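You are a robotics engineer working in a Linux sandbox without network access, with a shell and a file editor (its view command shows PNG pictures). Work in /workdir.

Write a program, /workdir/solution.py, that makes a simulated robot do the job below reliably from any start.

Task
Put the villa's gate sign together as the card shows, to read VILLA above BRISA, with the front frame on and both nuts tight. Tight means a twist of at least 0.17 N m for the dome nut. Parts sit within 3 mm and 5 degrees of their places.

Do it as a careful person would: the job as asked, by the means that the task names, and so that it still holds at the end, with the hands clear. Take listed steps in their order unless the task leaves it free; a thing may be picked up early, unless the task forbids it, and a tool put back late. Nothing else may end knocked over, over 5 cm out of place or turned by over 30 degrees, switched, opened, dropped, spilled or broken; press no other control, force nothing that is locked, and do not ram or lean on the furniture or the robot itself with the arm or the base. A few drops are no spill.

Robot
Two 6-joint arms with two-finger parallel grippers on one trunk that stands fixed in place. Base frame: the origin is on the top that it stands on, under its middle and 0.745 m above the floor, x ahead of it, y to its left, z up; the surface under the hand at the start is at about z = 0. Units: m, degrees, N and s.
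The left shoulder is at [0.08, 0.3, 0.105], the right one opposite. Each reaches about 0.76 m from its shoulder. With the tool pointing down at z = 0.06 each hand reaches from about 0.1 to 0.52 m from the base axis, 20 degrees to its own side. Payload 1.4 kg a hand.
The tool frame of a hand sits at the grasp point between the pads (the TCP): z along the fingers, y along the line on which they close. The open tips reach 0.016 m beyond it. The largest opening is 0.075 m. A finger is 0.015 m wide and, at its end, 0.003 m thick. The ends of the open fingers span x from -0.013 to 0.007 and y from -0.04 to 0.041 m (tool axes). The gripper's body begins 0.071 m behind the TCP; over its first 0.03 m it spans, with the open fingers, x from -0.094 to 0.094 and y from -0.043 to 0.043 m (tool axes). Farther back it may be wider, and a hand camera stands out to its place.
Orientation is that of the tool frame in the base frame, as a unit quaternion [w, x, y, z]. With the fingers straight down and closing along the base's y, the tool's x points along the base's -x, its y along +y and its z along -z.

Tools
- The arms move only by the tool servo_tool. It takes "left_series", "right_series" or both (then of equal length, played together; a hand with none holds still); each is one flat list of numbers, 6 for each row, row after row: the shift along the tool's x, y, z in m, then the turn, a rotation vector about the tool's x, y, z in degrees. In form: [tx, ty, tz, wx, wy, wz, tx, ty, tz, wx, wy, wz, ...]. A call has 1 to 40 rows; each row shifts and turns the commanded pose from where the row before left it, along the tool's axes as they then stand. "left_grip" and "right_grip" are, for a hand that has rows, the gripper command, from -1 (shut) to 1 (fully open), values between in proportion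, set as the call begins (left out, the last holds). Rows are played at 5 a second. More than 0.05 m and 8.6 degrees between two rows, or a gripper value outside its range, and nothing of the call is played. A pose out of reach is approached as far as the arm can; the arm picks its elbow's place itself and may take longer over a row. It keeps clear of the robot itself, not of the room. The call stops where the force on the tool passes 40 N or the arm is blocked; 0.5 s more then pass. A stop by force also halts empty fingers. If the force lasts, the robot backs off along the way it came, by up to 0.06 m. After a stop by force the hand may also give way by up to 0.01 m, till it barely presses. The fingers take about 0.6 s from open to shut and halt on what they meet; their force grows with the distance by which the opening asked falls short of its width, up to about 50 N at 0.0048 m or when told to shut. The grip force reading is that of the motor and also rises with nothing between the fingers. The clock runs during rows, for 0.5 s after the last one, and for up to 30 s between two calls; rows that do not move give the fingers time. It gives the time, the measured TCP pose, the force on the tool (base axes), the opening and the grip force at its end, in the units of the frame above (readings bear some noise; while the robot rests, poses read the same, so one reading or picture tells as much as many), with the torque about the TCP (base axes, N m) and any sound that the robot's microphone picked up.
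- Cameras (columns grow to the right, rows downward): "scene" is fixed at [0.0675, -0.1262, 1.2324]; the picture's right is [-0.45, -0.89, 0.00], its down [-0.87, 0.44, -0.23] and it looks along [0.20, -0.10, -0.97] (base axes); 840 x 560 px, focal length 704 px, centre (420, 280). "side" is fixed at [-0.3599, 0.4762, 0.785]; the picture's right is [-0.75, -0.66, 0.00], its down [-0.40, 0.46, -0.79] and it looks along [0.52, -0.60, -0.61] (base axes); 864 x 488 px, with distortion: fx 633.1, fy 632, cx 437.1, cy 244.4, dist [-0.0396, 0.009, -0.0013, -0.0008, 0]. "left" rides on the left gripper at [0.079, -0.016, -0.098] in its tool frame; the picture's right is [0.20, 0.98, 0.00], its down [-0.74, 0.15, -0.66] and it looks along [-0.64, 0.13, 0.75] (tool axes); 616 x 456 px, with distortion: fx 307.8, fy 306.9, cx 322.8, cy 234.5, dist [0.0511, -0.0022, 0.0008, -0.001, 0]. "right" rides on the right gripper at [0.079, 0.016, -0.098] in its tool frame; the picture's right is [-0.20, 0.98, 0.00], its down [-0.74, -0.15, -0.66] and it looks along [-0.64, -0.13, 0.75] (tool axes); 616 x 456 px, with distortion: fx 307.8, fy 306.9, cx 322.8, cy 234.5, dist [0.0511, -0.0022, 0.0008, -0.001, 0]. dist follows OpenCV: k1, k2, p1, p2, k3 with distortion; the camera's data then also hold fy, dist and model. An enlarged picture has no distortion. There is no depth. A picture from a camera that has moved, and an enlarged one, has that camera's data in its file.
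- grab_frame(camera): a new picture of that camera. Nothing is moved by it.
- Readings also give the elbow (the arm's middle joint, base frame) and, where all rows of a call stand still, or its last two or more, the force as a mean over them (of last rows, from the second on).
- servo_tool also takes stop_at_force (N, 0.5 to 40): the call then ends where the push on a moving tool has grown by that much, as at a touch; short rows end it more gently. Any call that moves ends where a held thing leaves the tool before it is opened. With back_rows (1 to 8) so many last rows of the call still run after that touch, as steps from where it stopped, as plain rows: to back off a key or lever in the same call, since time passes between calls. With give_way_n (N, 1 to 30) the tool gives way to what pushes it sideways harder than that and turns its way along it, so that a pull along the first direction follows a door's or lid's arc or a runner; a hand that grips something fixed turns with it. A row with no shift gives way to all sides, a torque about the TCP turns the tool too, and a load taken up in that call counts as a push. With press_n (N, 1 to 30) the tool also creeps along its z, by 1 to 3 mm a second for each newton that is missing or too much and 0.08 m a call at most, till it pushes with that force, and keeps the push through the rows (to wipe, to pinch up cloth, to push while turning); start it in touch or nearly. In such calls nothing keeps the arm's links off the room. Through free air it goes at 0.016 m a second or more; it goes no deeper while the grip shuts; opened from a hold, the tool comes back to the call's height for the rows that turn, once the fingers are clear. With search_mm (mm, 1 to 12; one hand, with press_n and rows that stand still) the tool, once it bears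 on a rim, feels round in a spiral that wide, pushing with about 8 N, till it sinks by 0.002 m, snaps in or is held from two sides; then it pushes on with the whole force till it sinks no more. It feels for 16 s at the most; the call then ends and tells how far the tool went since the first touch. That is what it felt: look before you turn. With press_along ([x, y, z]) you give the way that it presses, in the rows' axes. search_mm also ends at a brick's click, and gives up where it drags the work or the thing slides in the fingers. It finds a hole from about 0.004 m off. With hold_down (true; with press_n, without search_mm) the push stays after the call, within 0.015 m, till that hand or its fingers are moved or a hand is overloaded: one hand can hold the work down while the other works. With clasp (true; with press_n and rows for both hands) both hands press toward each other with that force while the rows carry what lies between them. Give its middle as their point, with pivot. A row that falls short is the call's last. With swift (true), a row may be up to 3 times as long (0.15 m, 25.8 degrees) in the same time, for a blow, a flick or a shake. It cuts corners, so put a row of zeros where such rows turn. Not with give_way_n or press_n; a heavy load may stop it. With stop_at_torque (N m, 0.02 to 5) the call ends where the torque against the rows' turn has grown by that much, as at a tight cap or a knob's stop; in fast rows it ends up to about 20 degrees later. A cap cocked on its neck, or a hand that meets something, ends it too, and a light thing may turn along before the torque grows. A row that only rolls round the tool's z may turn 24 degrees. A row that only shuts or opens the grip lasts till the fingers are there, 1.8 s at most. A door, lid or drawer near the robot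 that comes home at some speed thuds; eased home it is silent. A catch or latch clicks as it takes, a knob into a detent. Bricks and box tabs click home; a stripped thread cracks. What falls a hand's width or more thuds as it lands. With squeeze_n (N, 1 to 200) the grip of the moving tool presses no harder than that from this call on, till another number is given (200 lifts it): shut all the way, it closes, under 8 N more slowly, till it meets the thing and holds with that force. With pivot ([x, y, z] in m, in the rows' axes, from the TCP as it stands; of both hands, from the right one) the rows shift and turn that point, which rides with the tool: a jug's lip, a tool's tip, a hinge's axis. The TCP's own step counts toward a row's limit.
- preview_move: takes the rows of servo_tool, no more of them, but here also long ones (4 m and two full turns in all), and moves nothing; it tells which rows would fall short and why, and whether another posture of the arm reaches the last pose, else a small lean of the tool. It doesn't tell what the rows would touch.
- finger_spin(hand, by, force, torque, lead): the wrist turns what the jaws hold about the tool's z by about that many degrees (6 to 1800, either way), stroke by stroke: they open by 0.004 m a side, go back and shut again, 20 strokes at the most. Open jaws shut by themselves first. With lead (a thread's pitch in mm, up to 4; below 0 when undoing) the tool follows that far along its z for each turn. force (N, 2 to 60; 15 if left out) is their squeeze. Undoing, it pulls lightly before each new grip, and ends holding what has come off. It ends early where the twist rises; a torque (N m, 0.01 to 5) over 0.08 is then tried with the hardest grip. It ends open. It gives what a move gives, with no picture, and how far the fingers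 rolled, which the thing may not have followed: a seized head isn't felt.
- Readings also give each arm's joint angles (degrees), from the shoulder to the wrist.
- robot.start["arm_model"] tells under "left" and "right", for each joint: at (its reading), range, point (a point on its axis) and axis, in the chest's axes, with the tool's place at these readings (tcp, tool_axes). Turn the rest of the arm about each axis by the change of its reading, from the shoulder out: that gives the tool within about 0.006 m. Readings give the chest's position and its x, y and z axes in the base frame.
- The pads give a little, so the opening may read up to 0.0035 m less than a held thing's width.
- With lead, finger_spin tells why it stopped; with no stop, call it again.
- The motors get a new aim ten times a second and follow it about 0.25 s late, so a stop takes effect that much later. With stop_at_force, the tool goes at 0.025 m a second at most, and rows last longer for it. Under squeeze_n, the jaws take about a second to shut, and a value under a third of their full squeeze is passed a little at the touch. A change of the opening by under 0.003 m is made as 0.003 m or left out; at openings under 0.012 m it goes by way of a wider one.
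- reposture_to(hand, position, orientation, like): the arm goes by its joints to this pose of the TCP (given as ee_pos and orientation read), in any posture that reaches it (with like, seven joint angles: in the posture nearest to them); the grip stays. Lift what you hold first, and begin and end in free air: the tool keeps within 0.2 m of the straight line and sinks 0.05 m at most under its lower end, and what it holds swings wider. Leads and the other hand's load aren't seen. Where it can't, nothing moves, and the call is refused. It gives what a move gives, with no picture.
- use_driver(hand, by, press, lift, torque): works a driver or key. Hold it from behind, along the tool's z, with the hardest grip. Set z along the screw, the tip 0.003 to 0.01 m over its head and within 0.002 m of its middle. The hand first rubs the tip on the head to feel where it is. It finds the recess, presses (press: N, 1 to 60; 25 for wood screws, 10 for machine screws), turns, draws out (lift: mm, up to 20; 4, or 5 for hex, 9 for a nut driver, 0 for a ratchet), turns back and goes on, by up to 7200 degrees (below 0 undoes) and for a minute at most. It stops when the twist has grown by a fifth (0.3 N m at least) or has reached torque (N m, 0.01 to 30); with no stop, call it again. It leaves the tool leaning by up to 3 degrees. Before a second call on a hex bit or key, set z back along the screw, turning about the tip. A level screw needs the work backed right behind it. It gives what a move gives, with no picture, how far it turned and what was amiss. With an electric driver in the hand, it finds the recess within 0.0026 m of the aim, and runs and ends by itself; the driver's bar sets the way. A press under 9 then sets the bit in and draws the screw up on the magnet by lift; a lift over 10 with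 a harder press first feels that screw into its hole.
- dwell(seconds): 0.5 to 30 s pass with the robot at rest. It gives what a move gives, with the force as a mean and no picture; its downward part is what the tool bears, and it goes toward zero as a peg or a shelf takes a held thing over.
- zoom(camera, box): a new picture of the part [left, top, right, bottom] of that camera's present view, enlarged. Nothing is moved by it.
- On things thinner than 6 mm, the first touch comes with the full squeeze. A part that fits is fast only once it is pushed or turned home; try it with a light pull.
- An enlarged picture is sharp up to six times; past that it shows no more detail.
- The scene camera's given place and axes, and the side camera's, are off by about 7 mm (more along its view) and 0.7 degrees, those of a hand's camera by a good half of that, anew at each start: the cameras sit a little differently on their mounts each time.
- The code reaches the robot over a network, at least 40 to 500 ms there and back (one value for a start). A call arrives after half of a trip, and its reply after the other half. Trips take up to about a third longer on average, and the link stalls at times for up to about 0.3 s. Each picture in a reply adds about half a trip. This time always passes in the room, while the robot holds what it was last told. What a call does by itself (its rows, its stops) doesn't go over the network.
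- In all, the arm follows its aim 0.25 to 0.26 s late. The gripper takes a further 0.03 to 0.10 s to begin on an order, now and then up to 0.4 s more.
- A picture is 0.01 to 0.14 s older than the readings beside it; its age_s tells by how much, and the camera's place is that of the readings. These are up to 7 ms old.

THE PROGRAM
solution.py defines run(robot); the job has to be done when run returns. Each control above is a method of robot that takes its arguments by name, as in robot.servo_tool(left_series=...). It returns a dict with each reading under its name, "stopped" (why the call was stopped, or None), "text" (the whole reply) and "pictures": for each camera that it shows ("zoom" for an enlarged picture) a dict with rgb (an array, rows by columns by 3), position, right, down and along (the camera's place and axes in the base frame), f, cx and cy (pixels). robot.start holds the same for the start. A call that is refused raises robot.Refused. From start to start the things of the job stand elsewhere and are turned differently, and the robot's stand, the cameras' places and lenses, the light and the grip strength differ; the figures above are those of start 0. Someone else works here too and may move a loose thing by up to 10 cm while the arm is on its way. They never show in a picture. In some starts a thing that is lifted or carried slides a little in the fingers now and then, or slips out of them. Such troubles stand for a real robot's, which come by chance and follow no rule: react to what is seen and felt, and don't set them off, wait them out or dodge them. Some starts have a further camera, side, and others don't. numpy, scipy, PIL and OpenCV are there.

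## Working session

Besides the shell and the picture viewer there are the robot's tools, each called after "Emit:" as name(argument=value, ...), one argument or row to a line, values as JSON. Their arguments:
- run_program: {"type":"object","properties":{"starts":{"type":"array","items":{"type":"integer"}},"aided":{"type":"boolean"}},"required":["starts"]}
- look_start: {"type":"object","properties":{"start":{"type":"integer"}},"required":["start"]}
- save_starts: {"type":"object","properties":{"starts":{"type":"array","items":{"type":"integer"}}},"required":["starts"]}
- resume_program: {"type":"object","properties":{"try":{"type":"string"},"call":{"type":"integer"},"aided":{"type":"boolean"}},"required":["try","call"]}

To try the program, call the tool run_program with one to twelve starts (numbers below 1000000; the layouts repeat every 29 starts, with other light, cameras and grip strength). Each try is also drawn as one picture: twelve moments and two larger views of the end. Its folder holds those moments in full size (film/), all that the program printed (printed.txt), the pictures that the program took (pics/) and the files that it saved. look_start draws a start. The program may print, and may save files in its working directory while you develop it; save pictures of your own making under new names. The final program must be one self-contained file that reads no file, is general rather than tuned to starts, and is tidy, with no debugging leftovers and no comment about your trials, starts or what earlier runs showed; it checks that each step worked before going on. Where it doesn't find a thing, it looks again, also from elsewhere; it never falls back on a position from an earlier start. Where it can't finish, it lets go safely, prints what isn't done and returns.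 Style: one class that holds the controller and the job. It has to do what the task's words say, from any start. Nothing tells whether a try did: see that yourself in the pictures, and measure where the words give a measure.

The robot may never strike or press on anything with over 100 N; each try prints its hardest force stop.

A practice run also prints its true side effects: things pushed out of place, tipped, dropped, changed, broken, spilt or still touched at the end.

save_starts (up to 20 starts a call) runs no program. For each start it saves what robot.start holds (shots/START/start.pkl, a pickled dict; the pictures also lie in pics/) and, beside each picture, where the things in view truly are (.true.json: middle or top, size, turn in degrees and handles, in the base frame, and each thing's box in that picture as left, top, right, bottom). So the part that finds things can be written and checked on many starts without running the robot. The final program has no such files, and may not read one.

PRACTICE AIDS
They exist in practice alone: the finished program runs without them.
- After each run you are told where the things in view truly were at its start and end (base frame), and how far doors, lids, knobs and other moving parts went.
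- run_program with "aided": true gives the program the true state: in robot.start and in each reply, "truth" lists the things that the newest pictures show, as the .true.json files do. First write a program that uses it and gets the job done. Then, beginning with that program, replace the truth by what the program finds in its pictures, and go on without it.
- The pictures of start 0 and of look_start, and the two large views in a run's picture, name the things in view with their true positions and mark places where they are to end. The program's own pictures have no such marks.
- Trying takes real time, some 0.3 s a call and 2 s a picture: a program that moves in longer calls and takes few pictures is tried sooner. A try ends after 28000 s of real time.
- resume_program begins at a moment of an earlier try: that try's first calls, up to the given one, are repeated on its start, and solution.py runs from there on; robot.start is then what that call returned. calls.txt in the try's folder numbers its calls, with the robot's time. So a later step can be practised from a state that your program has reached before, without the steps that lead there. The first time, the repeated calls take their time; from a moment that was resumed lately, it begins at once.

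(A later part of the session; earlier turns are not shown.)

```bash
cd /workdir; ls; wc -l parts/*.py solution.py
```

```text
C16.npy
__pycache__
an2.py
an3.py
an4.py
an5.py
build.py
core.py
dev.py
e1.py
e2.py
e3.py
e4.py
e5.py
ed.py
ex.sh
exp
gp.pkl
kd.pkl
keep
kin.py
kin2.py
lg.py
m_fing.py
m_fing2.py
m_frame.py
m_scroll.py
m_scroll2.py
m_sign.py
m_sign2.py
m_tile.py
m_tile2.py
meas.py
mont.py
o1.txt
o2.txt
offline.py
parts
parts_ctx3
pics
plotlog.py
runs
sb.py
scv.pkl
seed.txt
shots
solution.py
start0
sv.pkl
t1.py
t10.py
t11.py
t12.py
t13.py
t14.py
t15.py
t16.py
t2.py
t3.py
t4.py
t5.py
t6.py
t7.py
t8.py
t9.py
tools_plot.py
tv.pkl
view
   136 parts/a_geom.py
   454 parts/b_vision.py
    87 parts/c_grasp.py
  1100 parts/d_class.py
    59 parts/z_debug.py
  1836 solution.py
  3672 total
```

```bash
cd /workdir; sed -n 1,520p parts/d_class.py
```

```text
# ---------------------------------------------------------------- the controller

# Doubt about an arm before it has seen anything: joint zeros, place of its base, place of its fingertips.
ARM_DOUBT = np.r_[np.full(6, 1.5 * DEG), 12, 12, 4, 0.8 * DEG, 0.8 * DEG, DEG, 1, 1, 1]
ODD = 25  # squared standard deviations beyond which a sighting is not believed
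# Every joint ends a move coming from the side of RUN_UP, so that friction and backlash always leave the same lag.
RUN_UP = np.array([1.2, -1.2, -1.6, 2.4, 1.2, 1.2]) * DEG
FRICTION = np.sign(RUN_UP) * 0.25 * DEG
LIFTING = np.array([False, True, True, True, False, False])
PARKED = np.array([142, 15, 72, 82, 90, 0]) * DEG
RAISED = np.array([0, 0, 90, 83, 90, 0]) * DEG
LOOKOUTS = [(swing, -100) for swing in (100, 55, 10, -35, -70)] + [(swing, 90) for swing in (-65, -25, 15, 55, 95)]
UNITS = np.array([1000, 1000, 1000, DEG, DEG, DEG])


class GateSign:
    """A step that goes wrong, is refused or has no solution raises; the job then lets go, surveys and carries on."""

    def __init__(self, robot):
        self.robot, self.reading = robot, dict(robot.start)
        self.troubles = RuntimeError, ValueError, IndexError, robot.Refused
        self.lens = dict(robot.start["pictures"])
        self.mount = {hand: inverse(self.read_pose(hand)) @ camera_pose(self.lens[hand]) for hand in SIDE}
        self.errors = {hand: np.zeros(len(ARM_DOUBT)) for hand in SIDE}
        self.doubt = {hand: np.diag(ARM_DOUBT ** 2) for hand in SIDE}
        self.aim = {hand: self.joints(hand) for hand in SIDE}
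        self.lag = {hand: np.zeros(6) for hand in SIDE}
        self.calibrated, self.oriented, self.parked = set(), set(), set()
        self.feet = dict.fromkeys(SIDE, np.zeros(2))
        self.fixtures = robot_heights(self.feet)
        self.scenery = np.full_like(self.fixtures, np.nan)
        self.sign, self.rest, self.loose, self.held = None, None, [], None
        self.sign_found, self.frame_lifted = False, False
        self.tiles, self.frame, self.nuts = {}, None, {}
        self.ground, self.avoided, self.surveys = [], [], 0

    # ---- readings and the model of each arm

    def call(self, tool, **arguments):
        reply = getattr(self.robot, tool)(**arguments)
        self.reading.update(reply)
        self.count = getattr(self, "count", 0) + 1  #D
        self.odd(reply)  #D
        return reply

    def read_pose(self, hand):
        w, x, y, z = self.reading[hand + "_orientation"]
        return pose(Rotation.from_quat([x, y, z, w]).as_matrix(), np.multiply(self.reading[hand + "_ee_pos"], 1000))

    def joints(self, hand):
        q = solve(hand, self.read_pose(hand))
        if np.isnan(q).any():
            q = np.delete(self.reading[hand + "_joint angles"], 2) * DEG
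            if hand == "left":
                q = q * (-1, 1, 1, 1, -1, -1) + (0, 0, 0, 0, np.pi, 0)
        return q

    def opening(self, hand):
        return self.reading[hand + "_grip_width"] * 1000

    def true_pose(self, hand, q, errors=None):
        e = self.errors[hand] if errors is None else errors
        base = arm_base(hand) @ to_pose(e[..., 6:12]) @ inverse(arm_base(hand))
        return base @ forward(hand, q + e[..., :6]) @ pose(p=e[..., 12:])

    def joints_for(self, hand, T):
        e = self.errors[hand]
        base = arm_base(hand) @ inverse(to_pose(e[6:12])) @ inverse(arm_base(hand))
        return solve(hand, base @ T @ pose(p=-e[12:])) - e[:6]

    def tool(self, hand):
        return self.true_pose(hand, self.joints(hand))

    def corrected(self, hand, errors, doubt, q, relative, mapped):
        """An arm's errors and doubt after it has seen a flat-lying part of the map, and how surprising that sight was.

        The part's place on the table is left out if it is too surprising, for then the part has been moved.
        """
        steps = np.diag(ARM_DOUBT) * 1e-3
        tools = self.true_pose(hand, q, errors + np.vstack([0 * ARM_DOUBT, steps]))
        miss = to_vector(inverse(mapped) @ tools @ relative)
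        J = (miss[1:] - miss[0]).T / np.diag(steps)
        noise = np.diag(np.array([4, 4, 0.6, 0.35 * DEG, 0.35 * DEG, DEG]) ** 2)
        for rows in ([2, 3, 4], [0, 1, 5]):
            spread = np.linalg.inv(J[rows] @ doubt @ J[rows].T + noise[np.ix_(rows, rows)])
            surprise = min(miss[0, rows] @ spread @ miss[0, rows], ODD)
            if surprise == ODD:
                break
            gain = doubt @ J[rows].T @ spread
            change = -gain @ miss[0, rows]
            errors, doubt = errors + change, doubt - gain @ J[rows] @ doubt
            miss[0] += J @ change
        return errors, doubt, surprise

    def learn(self, hand, sightings):
        """Makes the arm's model anew from a few sightings, of which any one may be of a part that has been moved."""
        trials = []
        for first in range(len(sightings)):
            errors, doubt, total = np.r_[np.zeros(6), self.feet[hand], np.zeros(7)], np.diag(ARM_DOUBT ** 2), 0
            for sighting in sightings[first:] + sightings[:first]:
                errors, doubt, surprise = self.corrected(hand, errors, doubt, *sighting)
                total += surprise
            trials.append((total, errors, doubt))
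        self.trace(f"bearings {hand} {np.round([trial[0] for trial in trials])}")  #D
        _, self.errors[hand], self.doubt[hand] = min(trials, key=lambda trial: trial[0])

    # ---- moving

    def rows(self, hand, path):
        poses = forward(hand, np.vstack([self.aim[hand], path]))
        return to_vector(inverse(poses[:-1]) @ poses[1:]) / UNITS

    def play(self, hand, path, **options):
        """Leads the arm's command from where it is through joint postures. Tells whether a torque stop ended it."""
        rows = self.rows(hand, np.vstack([path, path[-1]]))
        self.parked.discard(hand)
        for chunk in np.array_split(rows, (len(rows) + 39) // 40):
            reply = self.call("servo_tool", **{hand + "_series": chunk.ravel().tolist()}, **options)
            stopped = reply["stopped"] or next((key for key in reply if "out of reach" in key), None)
            if stopped:
                self.aim[hand] = self.joints(hand)
                if "left the tool" in stopped:
                    self.held = None
                if "stop_at_torque" in options and "torque" in stopped:
                    return True
                raise RuntimeError(f"the {hand} arm was stopped: {stopped}")
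        self.aim[hand] = path[-1]
        return False

    def allowed(self, hand, stations, then=np.zeros((0, 6))):
        """Whether the robot would go through stations and on to further postures without coming too near itself."""
        path = self.densify(hand, [self.aim[hand], *stations], 12)
        path = np.vstack([path[np.unique(np.linspace(0, len(path) - 1, 39 - len(then)).round().astype(int))], then])
        if np.isnan(path).any():
            return False
        reply = self.call("preview_move", **{hand + "_series": self.rows(hand, path).ravel().tolist()})
        return not any("fall short" in key for key in reply)

    def densify(self, hand, stations, step):
        """Postures along straight joint paths after the first station, at most step mm apart, slow at both ends."""
        fine = np.vstack([np.linspace(a, b, 40) for a, b in zip(stations, stations[1:])])
        poses = forward(hand, fine)
        shifts, turns = np.linalg.norm(to_vector(inverse(poses[:-1]) @ poses[1:]).reshape(-1, 2, 3), axis=2).T
        length = np.r_[0, np.cumsum(np.maximum(shifts, turns * step / (7 * DEG)) + 1e-9)]
        count = int(length[-1] / step) + 1
        paces = np.ones(count) if count < 3 else np.r_[0.35, 0.7, np.ones(count - 1), 0.7, 0.35]
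        marks = np.cumsum(paces) / paces.sum() * length[-1]
        return np.stack([np.interp(marks, length, column) for column in fine.T], 1)

    def posture(self, hand, T):
        q = self.joints_for(hand, T)
        if leeway(q) < 0.5 * DEG:
            raise RuntimeError(f"a pose is out of the {hand} arm's reach")
        return q

    def arrive(self, hand, stations, step, trust, **options):
        """Goes through stations to a last one, by way of the run-up, and notes how far the joints stay behind."""
        goal = stations[-1]
        start = np.clip(goal + RUN_UP, JOINT_LOW, JOINT_HIGH)
        path = self.densify(hand, [self.aim[hand], *stations[:-1], start], step)
        self.play(hand, np.vstack([path, goal + np.outer((1, 0.6, 0.25, 0), start - goal)]), **options)
        self.trace(f"lag {np.round((goal - self.joints(hand)) / DEG, 2)} was {np.round(self.lag[hand] / DEG, 2)}")  #D
        change = np.clip(goal - self.joints(hand) - self.lag[hand], -1.5 * DEG, 1.5 * DEG)
        self.lag[hand] = np.clip(self.lag[hand] + trust * change, -3.5 * DEG, 3.5 * DEG)

    def steer(self, hand, target):
        """A short move through free air to a true tool pose."""
        self.arrive(hand, [self.posture(hand, target) + self.lag[hand]], 12, 0.5)

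    def sink(self, hand, target):
        """Goes straight down to a true tool pose, or until something holds the soft arm up. Returns the height left."""
        goal = self.posture(hand, target)
        reverses = (goal - self.joints(hand)) * RUN_UP > 0
        goal = np.where(LIFTING, goal + self.lag[hand] + 2 * FRICTION * reverses, self.aim[hand] + FRICTION)
        self.play(hand, self.densify(hand, [np.where(LIFTING, self.aim[hand], goal), goal], 4))
        self.trace(f"sunk to {v6(inverse(target) @ self.tool(hand))}")  #D
        return self.height_over(hand, target)

    def nudge(self, hand, *shifts):
        """Shifts the command by each of a few small offsets from where it is now."""
        change = [self.posture(hand, pose(p=offset) @ self.tool(hand)) - self.joints(hand) for offset in shifts]
        self.play(hand, self.aim[hand] + np.array(change))

    def tip_height(self, hand):
        return apply(self.tool(hand), [(0, 0, TIP)])[0, 2]

    def height_over(self, hand, target):
        return self.tip_height(hand) - apply(target, [(0, 0, TIP)])[0, 2]

    def miss(self, hand, target, lever):
        """How far the fingertips, or what they hold at a lever's length, are from a target. Height counts for less."""
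        here, there = self.tool(hand) @ shift(z=TIP), target @ shift(z=TIP)
        tilt_x, tilt_y, yaw = to_vector(here @ inverse(there))[3:]
        x, y, z = here[:3, 3] - there[:3, 3]
        return max(np.hypot(x, y), abs(z) / 2.5, lever * abs(yaw), lever * np.hypot(tilt_x, tilt_y) / 2)

    @staticmethod
    def jaws(hand, opening):
        return {} if opening is None else {hand + "_grip": float(opening / 37.5 - 1)}

    def grip(self, hand, opening, rows=3, squeeze=200):
        self.call("servo_tool", **{hand + "_series": [0.0] * 6 * rows}, **self.jaws(hand, opening), squeeze_n=squeeze)

    def room(self, hand, q, heights, points):
        """The least spare height under the hand and the forearm in each posture."""
        _, fore, wrist, _ = links(hand, q + self.errors[hand][:6])
        arm = np.concatenate([apply(fore, FOREARM_BODY), apply(wrist, WRIST_BODY)], -2)
        gripper = apply(self.true_pose(hand, q), points)
        return np.minimum(headroom(heights, gripper, HAND_MARGIN), headroom(heights, arm, 10))

    def routes(self, hand, goal, opening=None):
        """A few routes to a posture, as lists of stations: first the lowest that keep the hand and its load clear."""
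        heights, now = self.heights([self.held], 12), self.joints(hand)
        points = hand_points(max(self.opening(hand), opening or 0), self.opening(hand))
        routes = []
        for rises in sorted(product((0, 0.15, 0.35, 0.65, 1), repeat=2), key=sum):
            stations = [q + rise * (RAISED - q) * (0, 1, 1, 1, 1, 0) for q, rise in zip((now, goal + RUN_UP), rises)]
            stations.append(goal)
            path = self.densify(hand, [now] + stations, 8)
            spare = self.room(hand, path, heights, points)
            if self.held:
                load = apply(self.true_pose(hand, path) @ self.held["hold"], UNDERSIDE[self.held["kind"]])
                spare = np.minimum(spare, headroom(heights, load))
            routes.append((np.maximum(12 - spare, 0).sum(), stations))
        routes.sort(key=lambda route: route[0])
        self.trace(f"routes {hand} {np.round(goal / DEG)} worst {routes[0][0]:.0f}")  #D
        return [stations for cost, stations in routes[:6] if cost <= 1.5 * routes[0][0] + 20]

    def travel(self, hand, goal, opening=None):
        """A long move. The command drifts with every call, so before and after it is reckoned from the readings."""
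        self.aim[hand] = self.joints(hand)
        routes = self.routes(hand, goal, opening)
        route = next((route for route in routes if self.allowed(hand, route)), routes[0])
        self.arrive(hand, route, 24 if self.held else 36, 1, **self.jaws(hand, opening))
        self.aim[hand], self.lag[hand] = self.joints(hand) - FRICTION, -FRICTION

    def park(self, hand):
        if hand not in self.parked:
            self.travel(hand, PARKED * (SIDE[hand], 1, 1, 1, 1, 1), 75)
            self.parked.add(hand)

    def swing(self, hand, degrees, roll=0):
        """Holds the hand high up, turned to its own side."""
        self.travel(hand, RAISED + np.array([degrees, 0, 0, 0, 0, roll]) * SIDE[hand] * DEG, 75)

    def take_turn(self, hand):
        for other in SIDE:
            if other != hand:
                self.park(other)

    @staticmethod
    def above(T, height):
        """A tool pose lifted straight up at first, and then along the tool's axis."""
        return shift(z=min(height, 18)) @ T @ shift(z=-max(height - 18, 0))

    def rise(self, hand, lift=HOVER):
        """Lifts the hand off its work, as far as it reaches."""
        goals = self.joints_for(hand, np.array([self.above(self.tool(hand), z) for z in np.linspace(0, lift, 6)]))
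        goals = goals[np.logical_and.accumulate(leeway(goals) > 0)]
        if len(goals) > 1:
            offset = np.where(LIFTING, self.lag[hand] + 2 * FRICTION, self.aim[hand] - self.joints(hand))
            self.play(hand, np.vstack([goals[0], self.densify(hand, list(goals), 10)]) + offset)

    # ---- looking

    def eye(self, camera):
        return self.tool(camera) @ self.mount[camera] if camera in SIDE else camera_pose(self.lens[camera])

    def look(self, camera, centre=None, radius=None):
        """An undistorted picture of a camera's whole field, or enlarged round a point."""
        lens = self.lens[camera]
        size = np.array(lens["rgb"].shape[1::-1], float)
        middle, half = size / 2, size / 2
        if centre is not None:
            uv, depth = project({**lens, "pose": self.eye(camera)}, [centre])
            half = size / 2 * np.clip(radius * lens["f"] / depth[0] / (size[1] / 2), 0.15, 1)
            middle = np.clip(uv[0], half, size - half)
        window = np.round(np.r_[middle - half, middle + half]).astype(int).tolist()
        view = make_view(self.call("zoom", camera=camera, box=window)["pictures"]["zoom"], self.eye(camera))
        if camera in SIDE and camera in self.calibrated:
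            return masked(view, [apply(self.tool(camera), block) for block in hand_blocks(self.opening(camera))])
        return view

    def calibrate(self, hand):
        """Finds where the hand's camera really sits, from the outline of its open fingers."""
        view = self.look(hand, apply(self.tool(hand), [(0, 0, -5)])[0], 58)
        view["pose"] = self.mount[hand]
        model = partial(finger_edges, opening=self.opening(hand))
        T, share, count = locate(view, model, np.eye(4), 12, (5, 5, 5, 0.3, 0.3, 0.3))
        self.note(f"fingers {hand} {v6(T)} {share:.2f} {count}", view, [(model, T)])  #D
        if share > 0.8 and count > 60:
            self.mount[hand] = inverse(T) @ self.mount[hand]
            self.calibrated.add(hand)

    def model(self, part):
        if part["kind"] == "toppled nut":
            return partial(nut_edges, tilt=part["tilt"])
        return EDGES.get(part["kind"], self.sign_model)

    @staticmethod
    def slack(kind, aside, up, tilt, yaw):
        """How far a fit may leave its guess. A nut is too small and too round to tell its own height and tilt."""
        if kind in NUTS:
            up, tilt, yaw = 0.15, 0.01, 0.01 if kind == "nut" else yaw
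        return aside, aside, up, tilt, tilt, yaw

    def uncluttered(self, view, look, cover=None):
        """The view without the iron that hides a tile, or that could be taken for the frame."""
        if look == "frame":
            return masked(view, [apply(self.sign["pose"], prism(shape, 0, BOSS_TOP)) for shape in SIGN_IRON])
        return view if cover is None else masked(view, part_blocks("frame", cover))

    def identify(self, camera, look, guess):
        """Takes a close look at a likely place. Returns the part that lies there, if any."""
        near, kind, heights = camera in SIDE, look.split()[0], self.things(self.loose)

        def settled(T):
            return level(T, guess[2, 3]) if kind == "sign" or look == "frame on rest" else resting(heights, kind, T)

        cover = next((part["pose"] for part in self.loose
                      if part["kind"] == "frame" and look == "tile" and gap(part["pose"], guess) < 170), None)
        view = self.uncluttered(self.look(camera, guess[:3, 3], RADIUS[kind] + 25), look, cover)
        again = spot(view, look, guess[2, 3], np.repeat(guess[:2, 3], 2) + (-16, 16, -16, 16))
        starts = [guess] + [settled(T) for _, T in again[:1]]
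        lean = 6 if starts[-1][2, 3] > 0 and look != "frame on rest" else 3 if near else 0.5
        model, slack = self.model({"kind": kind}), self.slack(kind, 6, 15 if cover is None else 3, lean, 6)
        T, share, count = best_fit(locate(view, model, start, 6 + lean, slack) for start in starts)
        tilt = 0
        if kind == "nut":
            *other, angle, hole = locate_toppled(view, T)
            self.trace(f"upright {share:.2f} {count} toppled {other[1]:.2f} {other[2]} tilt {angle / DEG:.0f} hole {hole:.2f}")  #D
            odds = 0.7 if hole > 0.5 else 1.25 if angle < 105 * DEG else 2.5
            if angle > 70 * DEG and other[1] * other[2] > odds * share * count:
                kind, tilt, (T, share, count) = "toppled nut", angle, other
                model = self.model({"kind": kind, "tilt": tilt})  #D
        letter, lead, likeness = read_letter(view, T) if kind == "tile" else (None, 1, 1)
        self.note(f"seen {look} {letter} {v6(T)} share {share:.2f} {count} letter {likeness:.2f} {lead:.2f}", view, [(model, T)])  #D
        if share < 0.4 or count < 25 or likeness < 0.55 or lead < 0.05:
            return None
        eye, z = view["pose"][:3, 3], settled(T)[2, 3]
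        T[:3, 3] = eye + (T[:3, 3] - eye) * (eye[2] - z) / (eye[2] - T[2, 3])
        T = settled(T)
        exact = not near and kind not in NUTS and cover is None and (T[2, 3] == 0 or look == "frame on rest")
        return {"kind": kind, "letter": letter, "tilt": tilt, "pose": T, "mapped": T if exact else None,
                "cover": None if cover is None or T[2, 3] > 0 else inverse(T) @ cover}

    def missing(self):
        """What has still to be found: kinds of parts, and letters for the tiles."""
        wanted = Counter(WORDS[row][i] for row, i in product(range(2), range(5)) if (row, i) not in self.tiles)
        wanted.update(sign=not self.sign_found, frame=self.frame is None, nut=2 - len(self.nuts))
        return wanted - Counter(part["letter"] or part["kind"].split()[-1] for part in self.loose)

    def guesses(self, camera, view, look):
        """Places in a view that are worth a closer look for a part."""
        kind = look.split()[0]
        if kind == "frame" and self.frame_lifted == (look == "frame on rest"):
            return []
        if look == "frame on sign":
            return [self.sign["pose"] @ shift(z=BOSS_TOP)] * (camera == "scene")
        if look.endswith("on sign"):
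            places = spot(view, look, WALL_TOP, np.repeat(self.sign["pose"][:2, 3], 2) + (-125, 125, -125, 125))
        else:
            places = spot(self.uncluttered(view, look), look, REST_TOP * (look == "frame on rest"), TABLE)
        known = [self.sign["pose"]] if kind == "sign" and self.sign else []
        self.trace(f"spots {look} {[(round(float(a), 2), *T[:2, 3].round().astype(int).tolist()) for a, T in places[:4]]}")  #D
        return known + [T for likeness, T in places[:16 if kind == "tile" else 5] if likeness > 0.34 or look == "frame"]

    def find_feet(self):
        """Puts the robot itself on the map where the scene camera shows it, since that camera is a little off."""
        view, found = self.look("scene"), {}
        for hand in SIDE:
            guess = level(arm_base(hand)) @ turn(2, np.pi * (hand == "left"))
            T, share, count = locate(view, foot_edges, guess, 45, (20, 20, 0.1, 0.01, 0.01, 1))
            if share > 0.65 and count > 25:
                found[hand] = (T - guess)[:2, 3]
        if found:
            self.feet = {hand: found.get(hand, sum(found.values()) / len(found)) for hand in SIDE}
        self.trace(f"feet {self.feet}")  #D
        self.fixtures = robot_heights(self.feet)
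        for hand in SIDE:
            self.errors[hand][6:8] = self.feet[hand]

    def wants(self, kind):
        return any(key == kind or (kind == "tile" and key in LETTERS) for key in self.missing())

    def taken(self, look):
        """Places where a part of this look is already known to be, or cannot be."""
        kind = look.split()[0]
        mounted = {"tile": list(self.tiles.values()), "nut": [shift(STUD_X * end) for end in self.nuts]}.get(kind, [])
        mounted += [np.eye(4)] * (look == "frame on rest")
        return ([part["pose"] for part in self.loose if part["kind"].endswith(kind)]
                + [self.sign["pose"] @ T for T in mounted])

    def search(self, camera):
        """Adds what a camera shows to the map and to the list of parts."""
        view = self.look(camera)
        for look in LOOKS:
            kind = look.split()[0]
            for guess in self.guesses(camera, view, look) if self.wants(kind) and (self.sign or kind == "sign") else []:
                taken = self.taken(look)
                if not self.wants(kind) or any(gap(guess, T) < (45 if camera in SIDE else 9) for T in taken):
                    continue
                part = self.identify(camera, look, guess)
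                if not part or any(gap(part["pose"], T) <= 9 for T in taken):
                    continue
                if kind == "sign":
                    self.sign, self.sign_found = {**part, "mapped": part["pose"]}, True
                elif (part["letter"] or kind) in self.missing():
                    self.loose.append(part)
                    self.ground.append(part["pose"][:2, 3])
                    self.rest = part["pose"] if look == "frame on rest" else self.rest
        frames = [part["pose"] for part in self.loose if part["kind"] == "frame"]
        chart = scenery(view, self.sign and self.sign["pose"], frames + [self.rest] * (self.rest is not None))
        self.scenery = np.where(np.isnan(self.scenery), chart, self.scenery)

    def survey(self):
        """Finds the sign and the loose parts afresh, looking on from other places as long as something is missing."""
        for hand in SIDE:
            self.park(hand)
            if hand not in self.calibrated:
                self.calibrate(hand)
        if not self.surveys:
            self.find_feet()
        self.loose, self.sign_found = [], False
        if self.sign:
            self.sign["pose"] = self.sign["mapped"]
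        self.search("scene")
        for degrees in (75, 30):
            if self.missing() or len(self.calibrated) < 2:
                for hand in SIDE:
                    self.swing(hand, degrees)
                    if hand not in self.calibrated:
                        self.calibrate(hand)
                self.search("scene")
        self.surveys += 1
        for hand in SIDE:
            if self.sign_found and hand not in self.oriented:
                self.get_bearings(hand)
        for hand, (degrees, roll) in product(SIDE, LOOKOUTS):
            if self.missing():
                self.take_turn(hand)
                self.swing(hand, degrees + 12 * (self.surveys % 3), roll)
                self.search(hand)
        self.note(f"survey: missing {dict(self.missing())}", chart=True)  #D
        if not self.sign_found:
            raise RuntimeError("the sign is not found")

    def surroundings(self):
        """A map of how high the robot, the pots and the card stand. What no camera has shown counts as a pot."""
        return np.maximum(self.fixtures, np.nan_to_num(self.scenery, nan=POT_TOP))

    def things(self, without):
        """A map of how high the things of the job stand, leaving out some loose parts."""
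        heights = np.zeros_like(self.fixtures)
        for part in self.loose:
            if not any(part is other for other in without):
                for shape in SHAPES[part["kind"]]:
                    top = apply(part["pose"], prism(shape, 0, HEIGHT[part["kind"]]))[:, 2].max()
                    paint(heights, part["pose"], shape, max(top, HEIGHT[part["kind"]]), 0)
        if self.rest is not None:
            paint(heights, self.rest, rectangle(-61, 61, -78, 78), REST_TOP, 0)
        if self.sign:
            T = level(self.sign["pose"])
            for shape in SIGN_SHAPES:
                paint(heights, T, shape, PLATE_TOP, 0)
            for end in (1, -1):
                radius, top = (13, STUD_TOP + 15) if end in self.nuts else (4, STUD_TOP)
                paint(heights, T, disc(STUD_X * end, 0, radius), top, 0)
            for tile in self.tiles.values():
                paint(heights, T @ tile, TILE_SHAPE * 0.94, PLATE_TOP + TILE_TOP, 0)
            for shape in FRAME_SHAPES if self.frame is not None else []:
                paint(heights, T, shape, NUT_SEAT, 0)
        return heights

    def heights(self, without=(), margin=2):
        kernel = cv2.getStructuringElement(cv2.MORPH_ELLIPSE, (2 * margin // CELL | 1,) * 2)
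        return np.maximum(cv2.dilate(np.maximum(self.things(without), self.fixtures), kernel), self.surroundings())

    def sight(self, hand, part, radius, view=None):
        """Renews a part's pose, in the frame of this arm's model, from its own camera. Returns the sighting."""
        kind, model, rough = part["kind"], self.model(part), radius > 8
        T = guess = part["pose"]
        view = whole = view or self.look(hand, T[:3, 3], RADIUS[kind] + radius + 4)
        yaw = 5 if rough else 0.5
        up, tilt = (1.2, 0.5) if kind == "sign" and radius < 30 else (radius, yaw)
        if part["cover"] is not None:
            up, tilt = (2, 0.7) if rough else (0.5, 0.3)
        slack = self.slack(kind, radius, min(up, 20), tilt, yaw)
        for reach in (radius, 4) if rough and part["cover"] is not None else (radius,):
            if part["cover"] is not None:
                view = masked(whole, part_blocks("frame", T @ part["cover"]))
            T, share, count = locate(view, model, T, reach, slack)
        if share < 0.7 and radius > 30:
            bounds = np.repeat(guess[:2, 3], 2) + (-radius, radius, -radius, radius)
            places = [pose(guess[:3, :3], S[:3, 3]) for look in LOOKS if look.startswith(kind)
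                      for _, S in spot(view, look, guess[2, 3], bounds)[:2]]
            T, share, count = best_fit([(T, share, count)] + [locate(view, model, S, 12, slack) for S in places])
        self.note(f"sight {kind} moved {v6(inverse(part['pose']) @ T)} {share:.2f} {count}", view, [(model, T)])  #D
        letter = read_letter(view, T)[0] if kind == "tile" and rough else None
        if share < 0.45 or count < 20 or letter not in (part["letter"], None):
            raise RuntimeError(f"the {kind} is not where it was")
        sighting = self.joints(hand), inverse(self.tool(hand)) @ T, part["mapped"]
        if 8 < radius < 30 and part["mapped"] is not None:
            errors, doubt, _ = self.corrected(hand, self.errors[hand], self.doubt[hand], *sighting)
            self.errors[hand], self.doubt[hand] = errors, doubt
        part["pose"] = self.tool(hand) @ sighting[1]
        return sighting

    def sign_model(self, eye):
        """The edges of the sign with what has been put on it."""
        edges = [sign_edges(eye, self.frame is not None)]
        points, along, colour = tile_edges(eye)
        inner = np.flatnonzero((np.abs(points[:, 0]) < 14) & (np.abs(points[:, 1]) < 26))[::2]
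        edges += [(apply(T, points[inner]), along[inner] @ T[:3, :3].T, colour[inner]) for T in self.tiles.values()]
        return merged(edges)

    def hover(self, hand, goal, height, tolerance, look, lever=30):
        """Comes to rest over a goal, again and again until a look shows the hand to be close enough."""
```

```bash
cd /workdir; sed -n 520,830p parts/d_class.py
```

```text
        """Comes to rest over a goal, again and again until a look shows the hand to be close enough."""
        for attempt in range(8):
            self.steer(hand, self.above(goal(), height))
            look()
            self.trace(f"hover {height}: miss {self.miss(hand, self.above(goal(), height), lever):.2f} {v6(inverse(self.above(goal(), height) @ shift(z=TIP)) @ self.tool(hand) @ shift(z=TIP))}")  #D
            if self.miss(hand, self.above(goal(), height), lever) < tolerance * (1 + attempt / 6):
                return
        raise RuntimeError("the hand does not settle over its goal")

    # ---- planning

    def effort(self, hand, poses, grasps, heights, fingers, spare):
        """What it costs to use each grasp (columns) on a part at each pose (rows); infinite where it cannot be done."""
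        tools = poses[:, None] @ np.array([grasp["tool"] for grasp in grasps])
        points = np.array([grasp[fingers] for grasp in grasps])
        cost = np.zeros(tools.shape[:2])
        for height in (HOVER, 0, 18, 32):
            rows, columns = np.nonzero(np.isfinite(cost))
            q = self.joints_for(hand, self.above(tools[rows, columns], height))
            free = leeway(q) / DEG
            fine = free > spare
            fine[fine] = self.room(hand, q[fine], heights, points[columns[fine]]) > -0.5
            strain = 12 / np.maximum(free, 1) + np.maximum(q[:, 2] / DEG - 136, 0)
            cost[rows, columns] = np.where(fine, np.maximum(cost[rows, columns], strain), np.inf)
        for other, T, penalty in self.avoided:
            if other == hand:
                cost[(np.abs(tools - T)[..., :3, :3].max((-1, -2)) < 0.1) & (gap(tools, T) < 10)] += penalty
        return cost

    def penalty(self, hand, T):
        """What it costs that the robot may refuse to come so near itself as a tool pose needs."""
        route = self.routes(hand, self.posture(hand, self.above(T, HOVER)))[0]
        for margin, cost in ((7, 0), (2, 10)):
            postures = self.joints_for(hand, np.array([pose(p=offset) @ self.above(T, height) for height in (15, 0)
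                                                       for offset in box((-margin, margin), (-margin, margin))]))
            if self.allowed(hand, route, np.vstack([route[-1] + RUN_UP, postures[:4] + RUN_UP, postures])):
                return cost
        return np.inf

    def plan(self, part, goals, heights, extra):
        """The best next move of a part: (cost, hand, grasp, pose, whether that pose is a goal or only on the way)."""
        grasps, moves, picks, ends = GRASPS[part["kind"]], [], {}, {}
        own = np.array([grasp["cost"] for grasp in grasps])
        barred = [0 if grasp["mounts"] else np.inf for grasp in grasps]
        for hand in SIDE:
            picks[hand] = own + self.effort(hand, part["pose"][None], grasps, heights, "points", 4)[0]
            end = self.effort(hand, goals, grasps, heights, "closed", 4) + barred
            ends[hand] = own + end.min(0) + extra[hand]
            i = (picks[hand] + ends[hand]).argmin()
            moves.append((picks[hand][i] + ends[hand][i], hand, grasps[i], goals[end[:, i].argmin()], True))
        return min(moves, key=lambda move: move[0]), picks, ends

    def detour(self, part, goals, heights, picks, ends):
        """The best move of a part to a pose on the table from which its goal is easier to reach."""
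        grasps, stages, moves = GRASPS[part["kind"]], self.stages(part, heights), [(np.inf,)]

        def best_few(costs, count):
            return [i for i in np.argsort(costs)[:count] if np.isfinite(costs[i]) and len(stages)]

        onward = 40 + np.maximum(*(gap(stages, arm_base(hand)) for hand in SIDE)) / 30
        for hand in SIDE:
            chosen = best_few(ends[hand], 4)
            if chosen:
                cost = 2 * self.effort(hand, stages, [grasps[i] for i in chosen], heights, "points", 12)
                onward = np.minimum(onward, (cost + [ends[hand][i] + grasps[i]["cost"] for i in chosen]).min(1))
        onward += 6 + (gap(stages, part["pose"]) + gap(stages, goals[0])) / 250
        for hand in SIDE:
            for i in best_few(picks[hand], 4):
                cost = picks[hand][i] + self.effort(hand, stages, [grasps[i]], heights, "points", 8)[:, 0] + onward
                moves.append((cost.min(), hand, grasps[i], stages[cost.argmin()], False))
        return min(moves, key=lambda move: move[0])

    def stages(self, part, heights):
        """Poses on the bare table, among the robot and the parts, where a part can be set down for a new grasp."""
        clear = cv2.distanceTransform((heights == 0).astype(np.uint8), cv2.DIST_L2, 5) * CELL
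        hull = cv2.convexHull(np.float32([T[:2, 3] for T in (self.sign["pose"], *map(arm_base, SIDE))] + self.ground))
        spots = plane_grid(90, 540, -620, 620, 30).reshape(-1, 3)
        spots = spots[(height_at(clear, spots) > RADIUS[part["kind"]] + 22) & (np.hypot(*spots.T[:2]) > 200)]
        spots = [p for p in spots if cv2.pointPolygonTest(hull, p[:2].tolist(), False) > 0
                 and all(gap(pose(p=p), arm_base(hand)) > 190 for hand in SIDE)]
        return np.array([flat(x, y, yaw * DEG) for x, y, _ in spots for yaw in range(0, 360, 30)]).reshape(-1, 4, 4)

    # ---- handling

    def get_bearings(self, hand):
        """Looks at a few parts from well above, so that the arm's model is good before the hand goes low."""
        heights, sightings = self.heights(margin=40), []
        parts = [part for part in [self.sign] + self.loose if part["mapped"] is not None]
        for part in sorted(parts, key=lambda part: abs(gap(part["mapped"], arm_base(hand)) - 300)):
            if len(sightings) == 4 or any(gap(part["mapped"], T) < 110 for *_, T in sightings):
                continue
            q = self.joints_for(hand, flat(*part["mapped"][:2, 3], np.arange(0, 360, 20) * DEG, 85) @ DOWN)
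            fine = (leeway(q) > 5 * DEG) & (self.room(hand, np.nan_to_num(q), heights, hand_points(75, 75)) > 25)
            if fine.any():
                self.take_turn(hand)
                with suppress(RuntimeError):
                    self.travel(hand, q[fine][np.abs(q[fine, 5] - (len(sightings) - 1.5) * 40 * DEG).argmin()], 75)
                    sightings.append(self.sight(hand, {**part, "pose": part["mapped"]}, 60))
        if sightings:
            self.learn(hand, sightings)
            self.oriented.add(hand)

    def pick(self, hand, part, grasp):
        """Takes a part up, unless it is a nut that turns out from close by to lie otherwise than was thought."""
        def goal():
            return part["pose"] @ grasp["tool"]

        self.travel(hand, self.posture(hand, self.above(goal(), HOVER)), grasp["opening"])
        seen = self.identify(hand, "nut", part["pose"]) if part["kind"] in NUTS else None
        if seen and abs(seen["tilt"] - part["tilt"]) > 20 * DEG:
            return part.update(seen)
        self.sight(hand, part, 25)
        part["mapped"], extra = None, 0
        for attempt in range(4):
            self.hover(hand, goal, 15, 1.2, lambda: self.sight(hand, part, 5))
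            left = self.sink(hand, shift(z=-extra) @ goal()) - extra
            if abs(left) < 1.6 + 0.3 * attempt:
                break
            extra = np.clip(extra + left / 2, -2, 2)
        else:
            raise RuntimeError(f"the fingers do not get down to the {part['kind']}")
        self.grip(hand, 0, 4)
        part.update(hand=hand, width=self.opening(hand), grasp=grasp, hold=inverse(grasp["tool"]))
        self.note(f"gripped {self.opening(hand):.1f} force {self.reading[hand + '_finger_force']}")  #D
        if not grasp["width"] - 4.5 < part["width"] < grasp["width"] + 1.5:
            self.grip(hand, grasp["opening"])
            raise RuntimeError(f"the fingers did not close on the {part['kind']}")
        self.held = part
        self.frame_lifted |= part["kind"] == "frame"
        if part["cover"] is not None:
            self.draw_out(hand, part)
        self.rise(hand)
        self.check_hold(hand, self.look(hand, (self.tool(hand) @ part["hold"])[:3, 3], RADIUS[part["kind"]] + 8), 5)

    def draw_out(self, hand, part):
        """Slides a tile out from under the end of the frame, which juts out over its rest."""
        frame, part["cover"] = part["pose"] @ part["cover"], None
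        heights = np.zeros_like(self.fixtures)
        for shape in FRAME_SHAPES:
            paint(heights, frame, shape, 1, 5)
        away = frame[:3, 0] * np.sign((inverse(frame) @ part["pose"])[0, 3])
        face = apply(part["pose"], box(np.linspace(-15, 15, 5), np.linspace(-29, 29, 8)))
        steps = [step for step in range(5, 60, 5) if height_at(heights, face + away * (step - 5)).any()]
        if steps:
            self.nudge(hand, *[away * step + (0, 0, 3) for step in steps])

    def check_hold(self, hand, view, radius):
        """Measures how the held part sits in the fingers. Returns the view with that part masked."""
        part, tool = self.held, self.tool(hand)
        kind, model = part["kind"], self.model(part)
        if self.opening(hand) < part["width"] - 3:
            self.held = None
            raise RuntimeError(f"the {kind} has slipped out of the fingers")
        slack = self.slack(kind, *[radius / 2] * 4)
        same = fit(view, model, tool @ part["hold"], slack, (0.6, 0.6))
        T, share, count = locate(view, model, tool @ part["hold"], radius, slack)
        if count < 1.05 * same[2]:
            T, share, count = same
        if share < 0.6 and kind not in NUTS:
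            swings = shift(z=12) @ turn(1, np.array([0, 8, -8, 16, -16, 28, -28]) * DEG) @ shift(z=-12)
            fits = [locate(view, model, tool @ swing @ part["hold"], 10, (5,) * 6) for swing in swings]
            T, share, count = best_fit([(T, share, count)] + fits)
        self.note(f"hold {kind} changed {v6(inverse(tool @ part['hold']) @ T)} {share:.2f} {count}", view, [(model, T)])  #D
        if share < 0.4:
            raise RuntimeError(f"the {kind} is not seen in the fingers")
        part["hold"] = inverse(tool) @ T
        x, y, z, *angles = to_vector(part["grasp"]["tool"] @ part["hold"])
        if np.linalg.norm(angles) > 12 * DEG or abs(z) > 3.5 + 4 * (kind == "frame") or np.hypot(x, y) > 12:
            raise RuntimeError(f"the {kind} has slid in the fingers")
        return masked(view, part_blocks(kind, T))

    def release(self, hand, extra):
        part, self.held = self.held, None
        part["pose"] = self.tool(hand) @ part["hold"]
        self.grip(hand, min(part["width"] + extra, 75))
        self.rise(hand)

    def set_down(self, hand, T):
        """Puts the held part on the bare table."""
        part = self.held
        goal = T @ inverse(part["hold"])
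        self.travel(hand, self.posture(hand, self.above(goal, HOVER)))
        self.steer(hand, self.above(goal, 28))
        if self.sink(hand, shift(z=-2) @ goal) > 6.5:
            paint(self.scenery, T, disc(0, 0, RADIUS[part["kind"]]), STUD_TOP, 0)
            raise RuntimeError("something lies where the table was bare")
        self.release(hand, 12)
        if tilt_of(T) > DEG:
            return self.survey()
        part["pose"] = level(part["pose"])
        self.sight(hand, part, 12)
        part["pose"] = level(part["pose"])

    def put_aside(self, hand):
        """Puts the held part on the nearest free place that its present hold allows."""
        part = self.held
        self.rise(hand, max(HOVER + 15 - self.tip_height(hand), 0))
        heights = self.heights([part])
        stages = self.stages(part, heights)
        grasp = {"tool": inverse(part["hold"]), "points": hand_points(part["width"] + 12, part["width"])}
        if len(stages):
            cost = self.effort(hand, stages, [grasp], heights + 3 * np.sign(heights) - 3, "points", 6)[:, 0]
            cost += np.abs(gap(stages, self.sign["pose"]) - 270) / 15 + gap(stages, self.tool(hand)) / 100
            if np.isfinite(cost).any():
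                self.set_down(hand, stages[cost.argmin()])

    def watch(self, hand, radius):
        """One picture that renews both the hold on the carried part and the pose of the sign."""
        self.sight(hand, self.sign, radius, self.check_hold(hand, self.look(hand), 3))

    def carry(self, hand, place, height=HOVER):
        """Brings the held part over a place on the sign."""
        self.sign["pose"] = self.sign["mapped"]
        self.travel(hand, self.posture(hand, self.above(self.tool_for(place), height)))
        self.watch(hand, 25)

    def hold_over(self, hand, place, height, tolerance, lever=30):
        """Brings the held part to rest at a height over a place on the sign, with both in view."""
        self.hover(hand, lambda: self.tool_for(place), height, tolerance, lambda: self.watch(hand, 4), lever)

    def on_sign(self, hand):
        """Where the held part is in the sign's frame."""
        return inverse(self.sign["pose"]) @ self.tool(hand) @ self.held["hold"]

    def tips_over_load(self):
        """How high the fingertips are over the underside of what they hold."""
        return apply(inverse(self.held["hold"]), box((-5.6, 5.6), (0,), (TIP + 0.6,)))[:, 2].min()

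    def tool_for(self, place):
        return self.sign["pose"] @ place @ inverse(self.held["hold"])

    # ---- the three steps of the job

    @staticmethod
    def slot_pose(slot, x=None):
        row, i = slot
        return shift((i - 2) * PITCH if x is None else x, ROW_Y * (1 - 2 * row), PLATE_TOP)

    def open_slots(self):
        """Rows are filled from an end, so that all their play is left for the last tile."""
        slots = []
        for row in (0, 1):
            empty = [i for i in range(5) if (row, i) not in self.tiles]
            slots += [(row, i) for i in sorted({empty[0], empty[-1]})] if empty else []
        return slots

    def slot_cost(self, slot):
        """Starting a row from its second end is a last resort, as its last tile then goes between two others."""
        row, i = slot
        laid = [k for r, k in self.tiles if r == row]
        return 12 * (bool(laid) and i - 1 not in laid and i + 1 not in laid)

    def lay_tile(self, hand, slot, place):
        """Lowers the held tile into its row a little clear of its neighbour and then slides it up against that."""
        row, i = slot
        part = self.held
        low = max([T[0, 3] + 30 for (r, k), T in self.tiles.items() if r == row and k < i], default=15 - TRAY_END)
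        high = min([T[0, 3] - 30 for (r, k), T in self.tiles.items() if r == row and k > i], default=TRAY_END - 15)
        left, right = (k in (-1, 5) or (row, k) in self.tiles for k in (i - 1, i + 1))
        if left and right:
            entries = (low + high) / 2 + np.array([0.4, 1.2, -0.4, 1.8, -1]) * (1 if i > 2 else -1)
        else:
            entries = low + np.array([3, 5, 7]) if left else high - np.array([3, 5, 7])
        place = self.slot_pose(slot, entries[0])
        self.note(f"slot {slot} low {low:.2f} high {high:.2f}")  #D
        self.carry(hand, place)
        self.hold_over(hand, place, 24, 3)
        for entry in entries:
            place = self.slot_pose(slot, entry)
            self.hold_over(hand, place, 12, 0.6 if left and right else 0.8)
            lift = max(WALL_TOP - PLATE_TOP - self.tips_over_load(), 0)
            if self.sink(hand, self.tool_for(shift(z=lift) @ place)) < 1.8:
                break
        else:
            raise RuntimeError("the tile does not go down into its row")
        push = 0 if left == right else low - entry - 6 if left else high - entry + 6
        self.nudge(hand, *[self.sign["pose"][:3, :3] @ (push * aside / 3, 0, -down)
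                           for aside, down in ((1, 0), (2, 0), (3, 1), (3, 2.5), (2, 2.5))])
        self.release(hand, 6)
        self.check_tile(hand, part, slot)

    def check_tile(self, hand, part, slot):
        """Measures how the new tile and the others of its row lie."""
        view = self.look(hand)
        self.sight(hand, self.sign, 6, view)
        neighbours = [(other, T) for other, T in self.tiles.items() if other[0] == slot[0]]
        for other, guess in [(slot, self.slot_pose(slot))] + neighbours:
            T, share, count = locate(view, laid_tile_edges, self.sign["pose"] @ guess, 4, (3, 3, 1.5, 2, 0.7, 3))
            T = inverse(self.sign["pose"]) @ T
            off = to_vector(inverse(self.slot_pose(other)) @ T)
            self.note(f"tile {other} off {off / (1, 1, 1, DEG, DEG, DEG)} {share:.2f} {count}", view if other == slot else None, [(laid_tile_edges, self.sign["pose"] @ T)])  #D
            seen = share > 0.5 and count > 40
            if seen and (np.abs(off) < (3.2, 1.5, 1.6, 2.8 * DEG, 4 * DEG, 3 * DEG)).all():
                self.tiles[other] = level(T, PLATE_TOP)
            elif seen or other == slot:
                self.tiles.pop(other, None)
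                raise RuntimeError("a tile does not lie flat in its place")
        self.loose = [other for other in self.loose if other is not part]

    def fit_frame(self, hand, _, place):
        """Lowers the held frame until both its eyes are well down the studs, lets go and checks that it lies flat."""
        part = self.held
        self.carry(hand, place)
        self.hold_over(hand, place, 30, 3, STUD_X)
        for _ in range(4):
            self.hold_over(hand, place, 17, 0.7, STUD_X)
            self.sink(hand, self.tool_for(shift(z=max(-self.tips_over_load(), 0)) @ place))
            self.watch(hand, 4)
            self.note(f"frame at {v6(inverse(place) @ self.on_sign(hand))}")  #D
            if apply(self.on_sign(hand), box((-STUD_X, STUD_X), (0,)))[:, 2].max() < BOSS_TOP + 8:
                break
```

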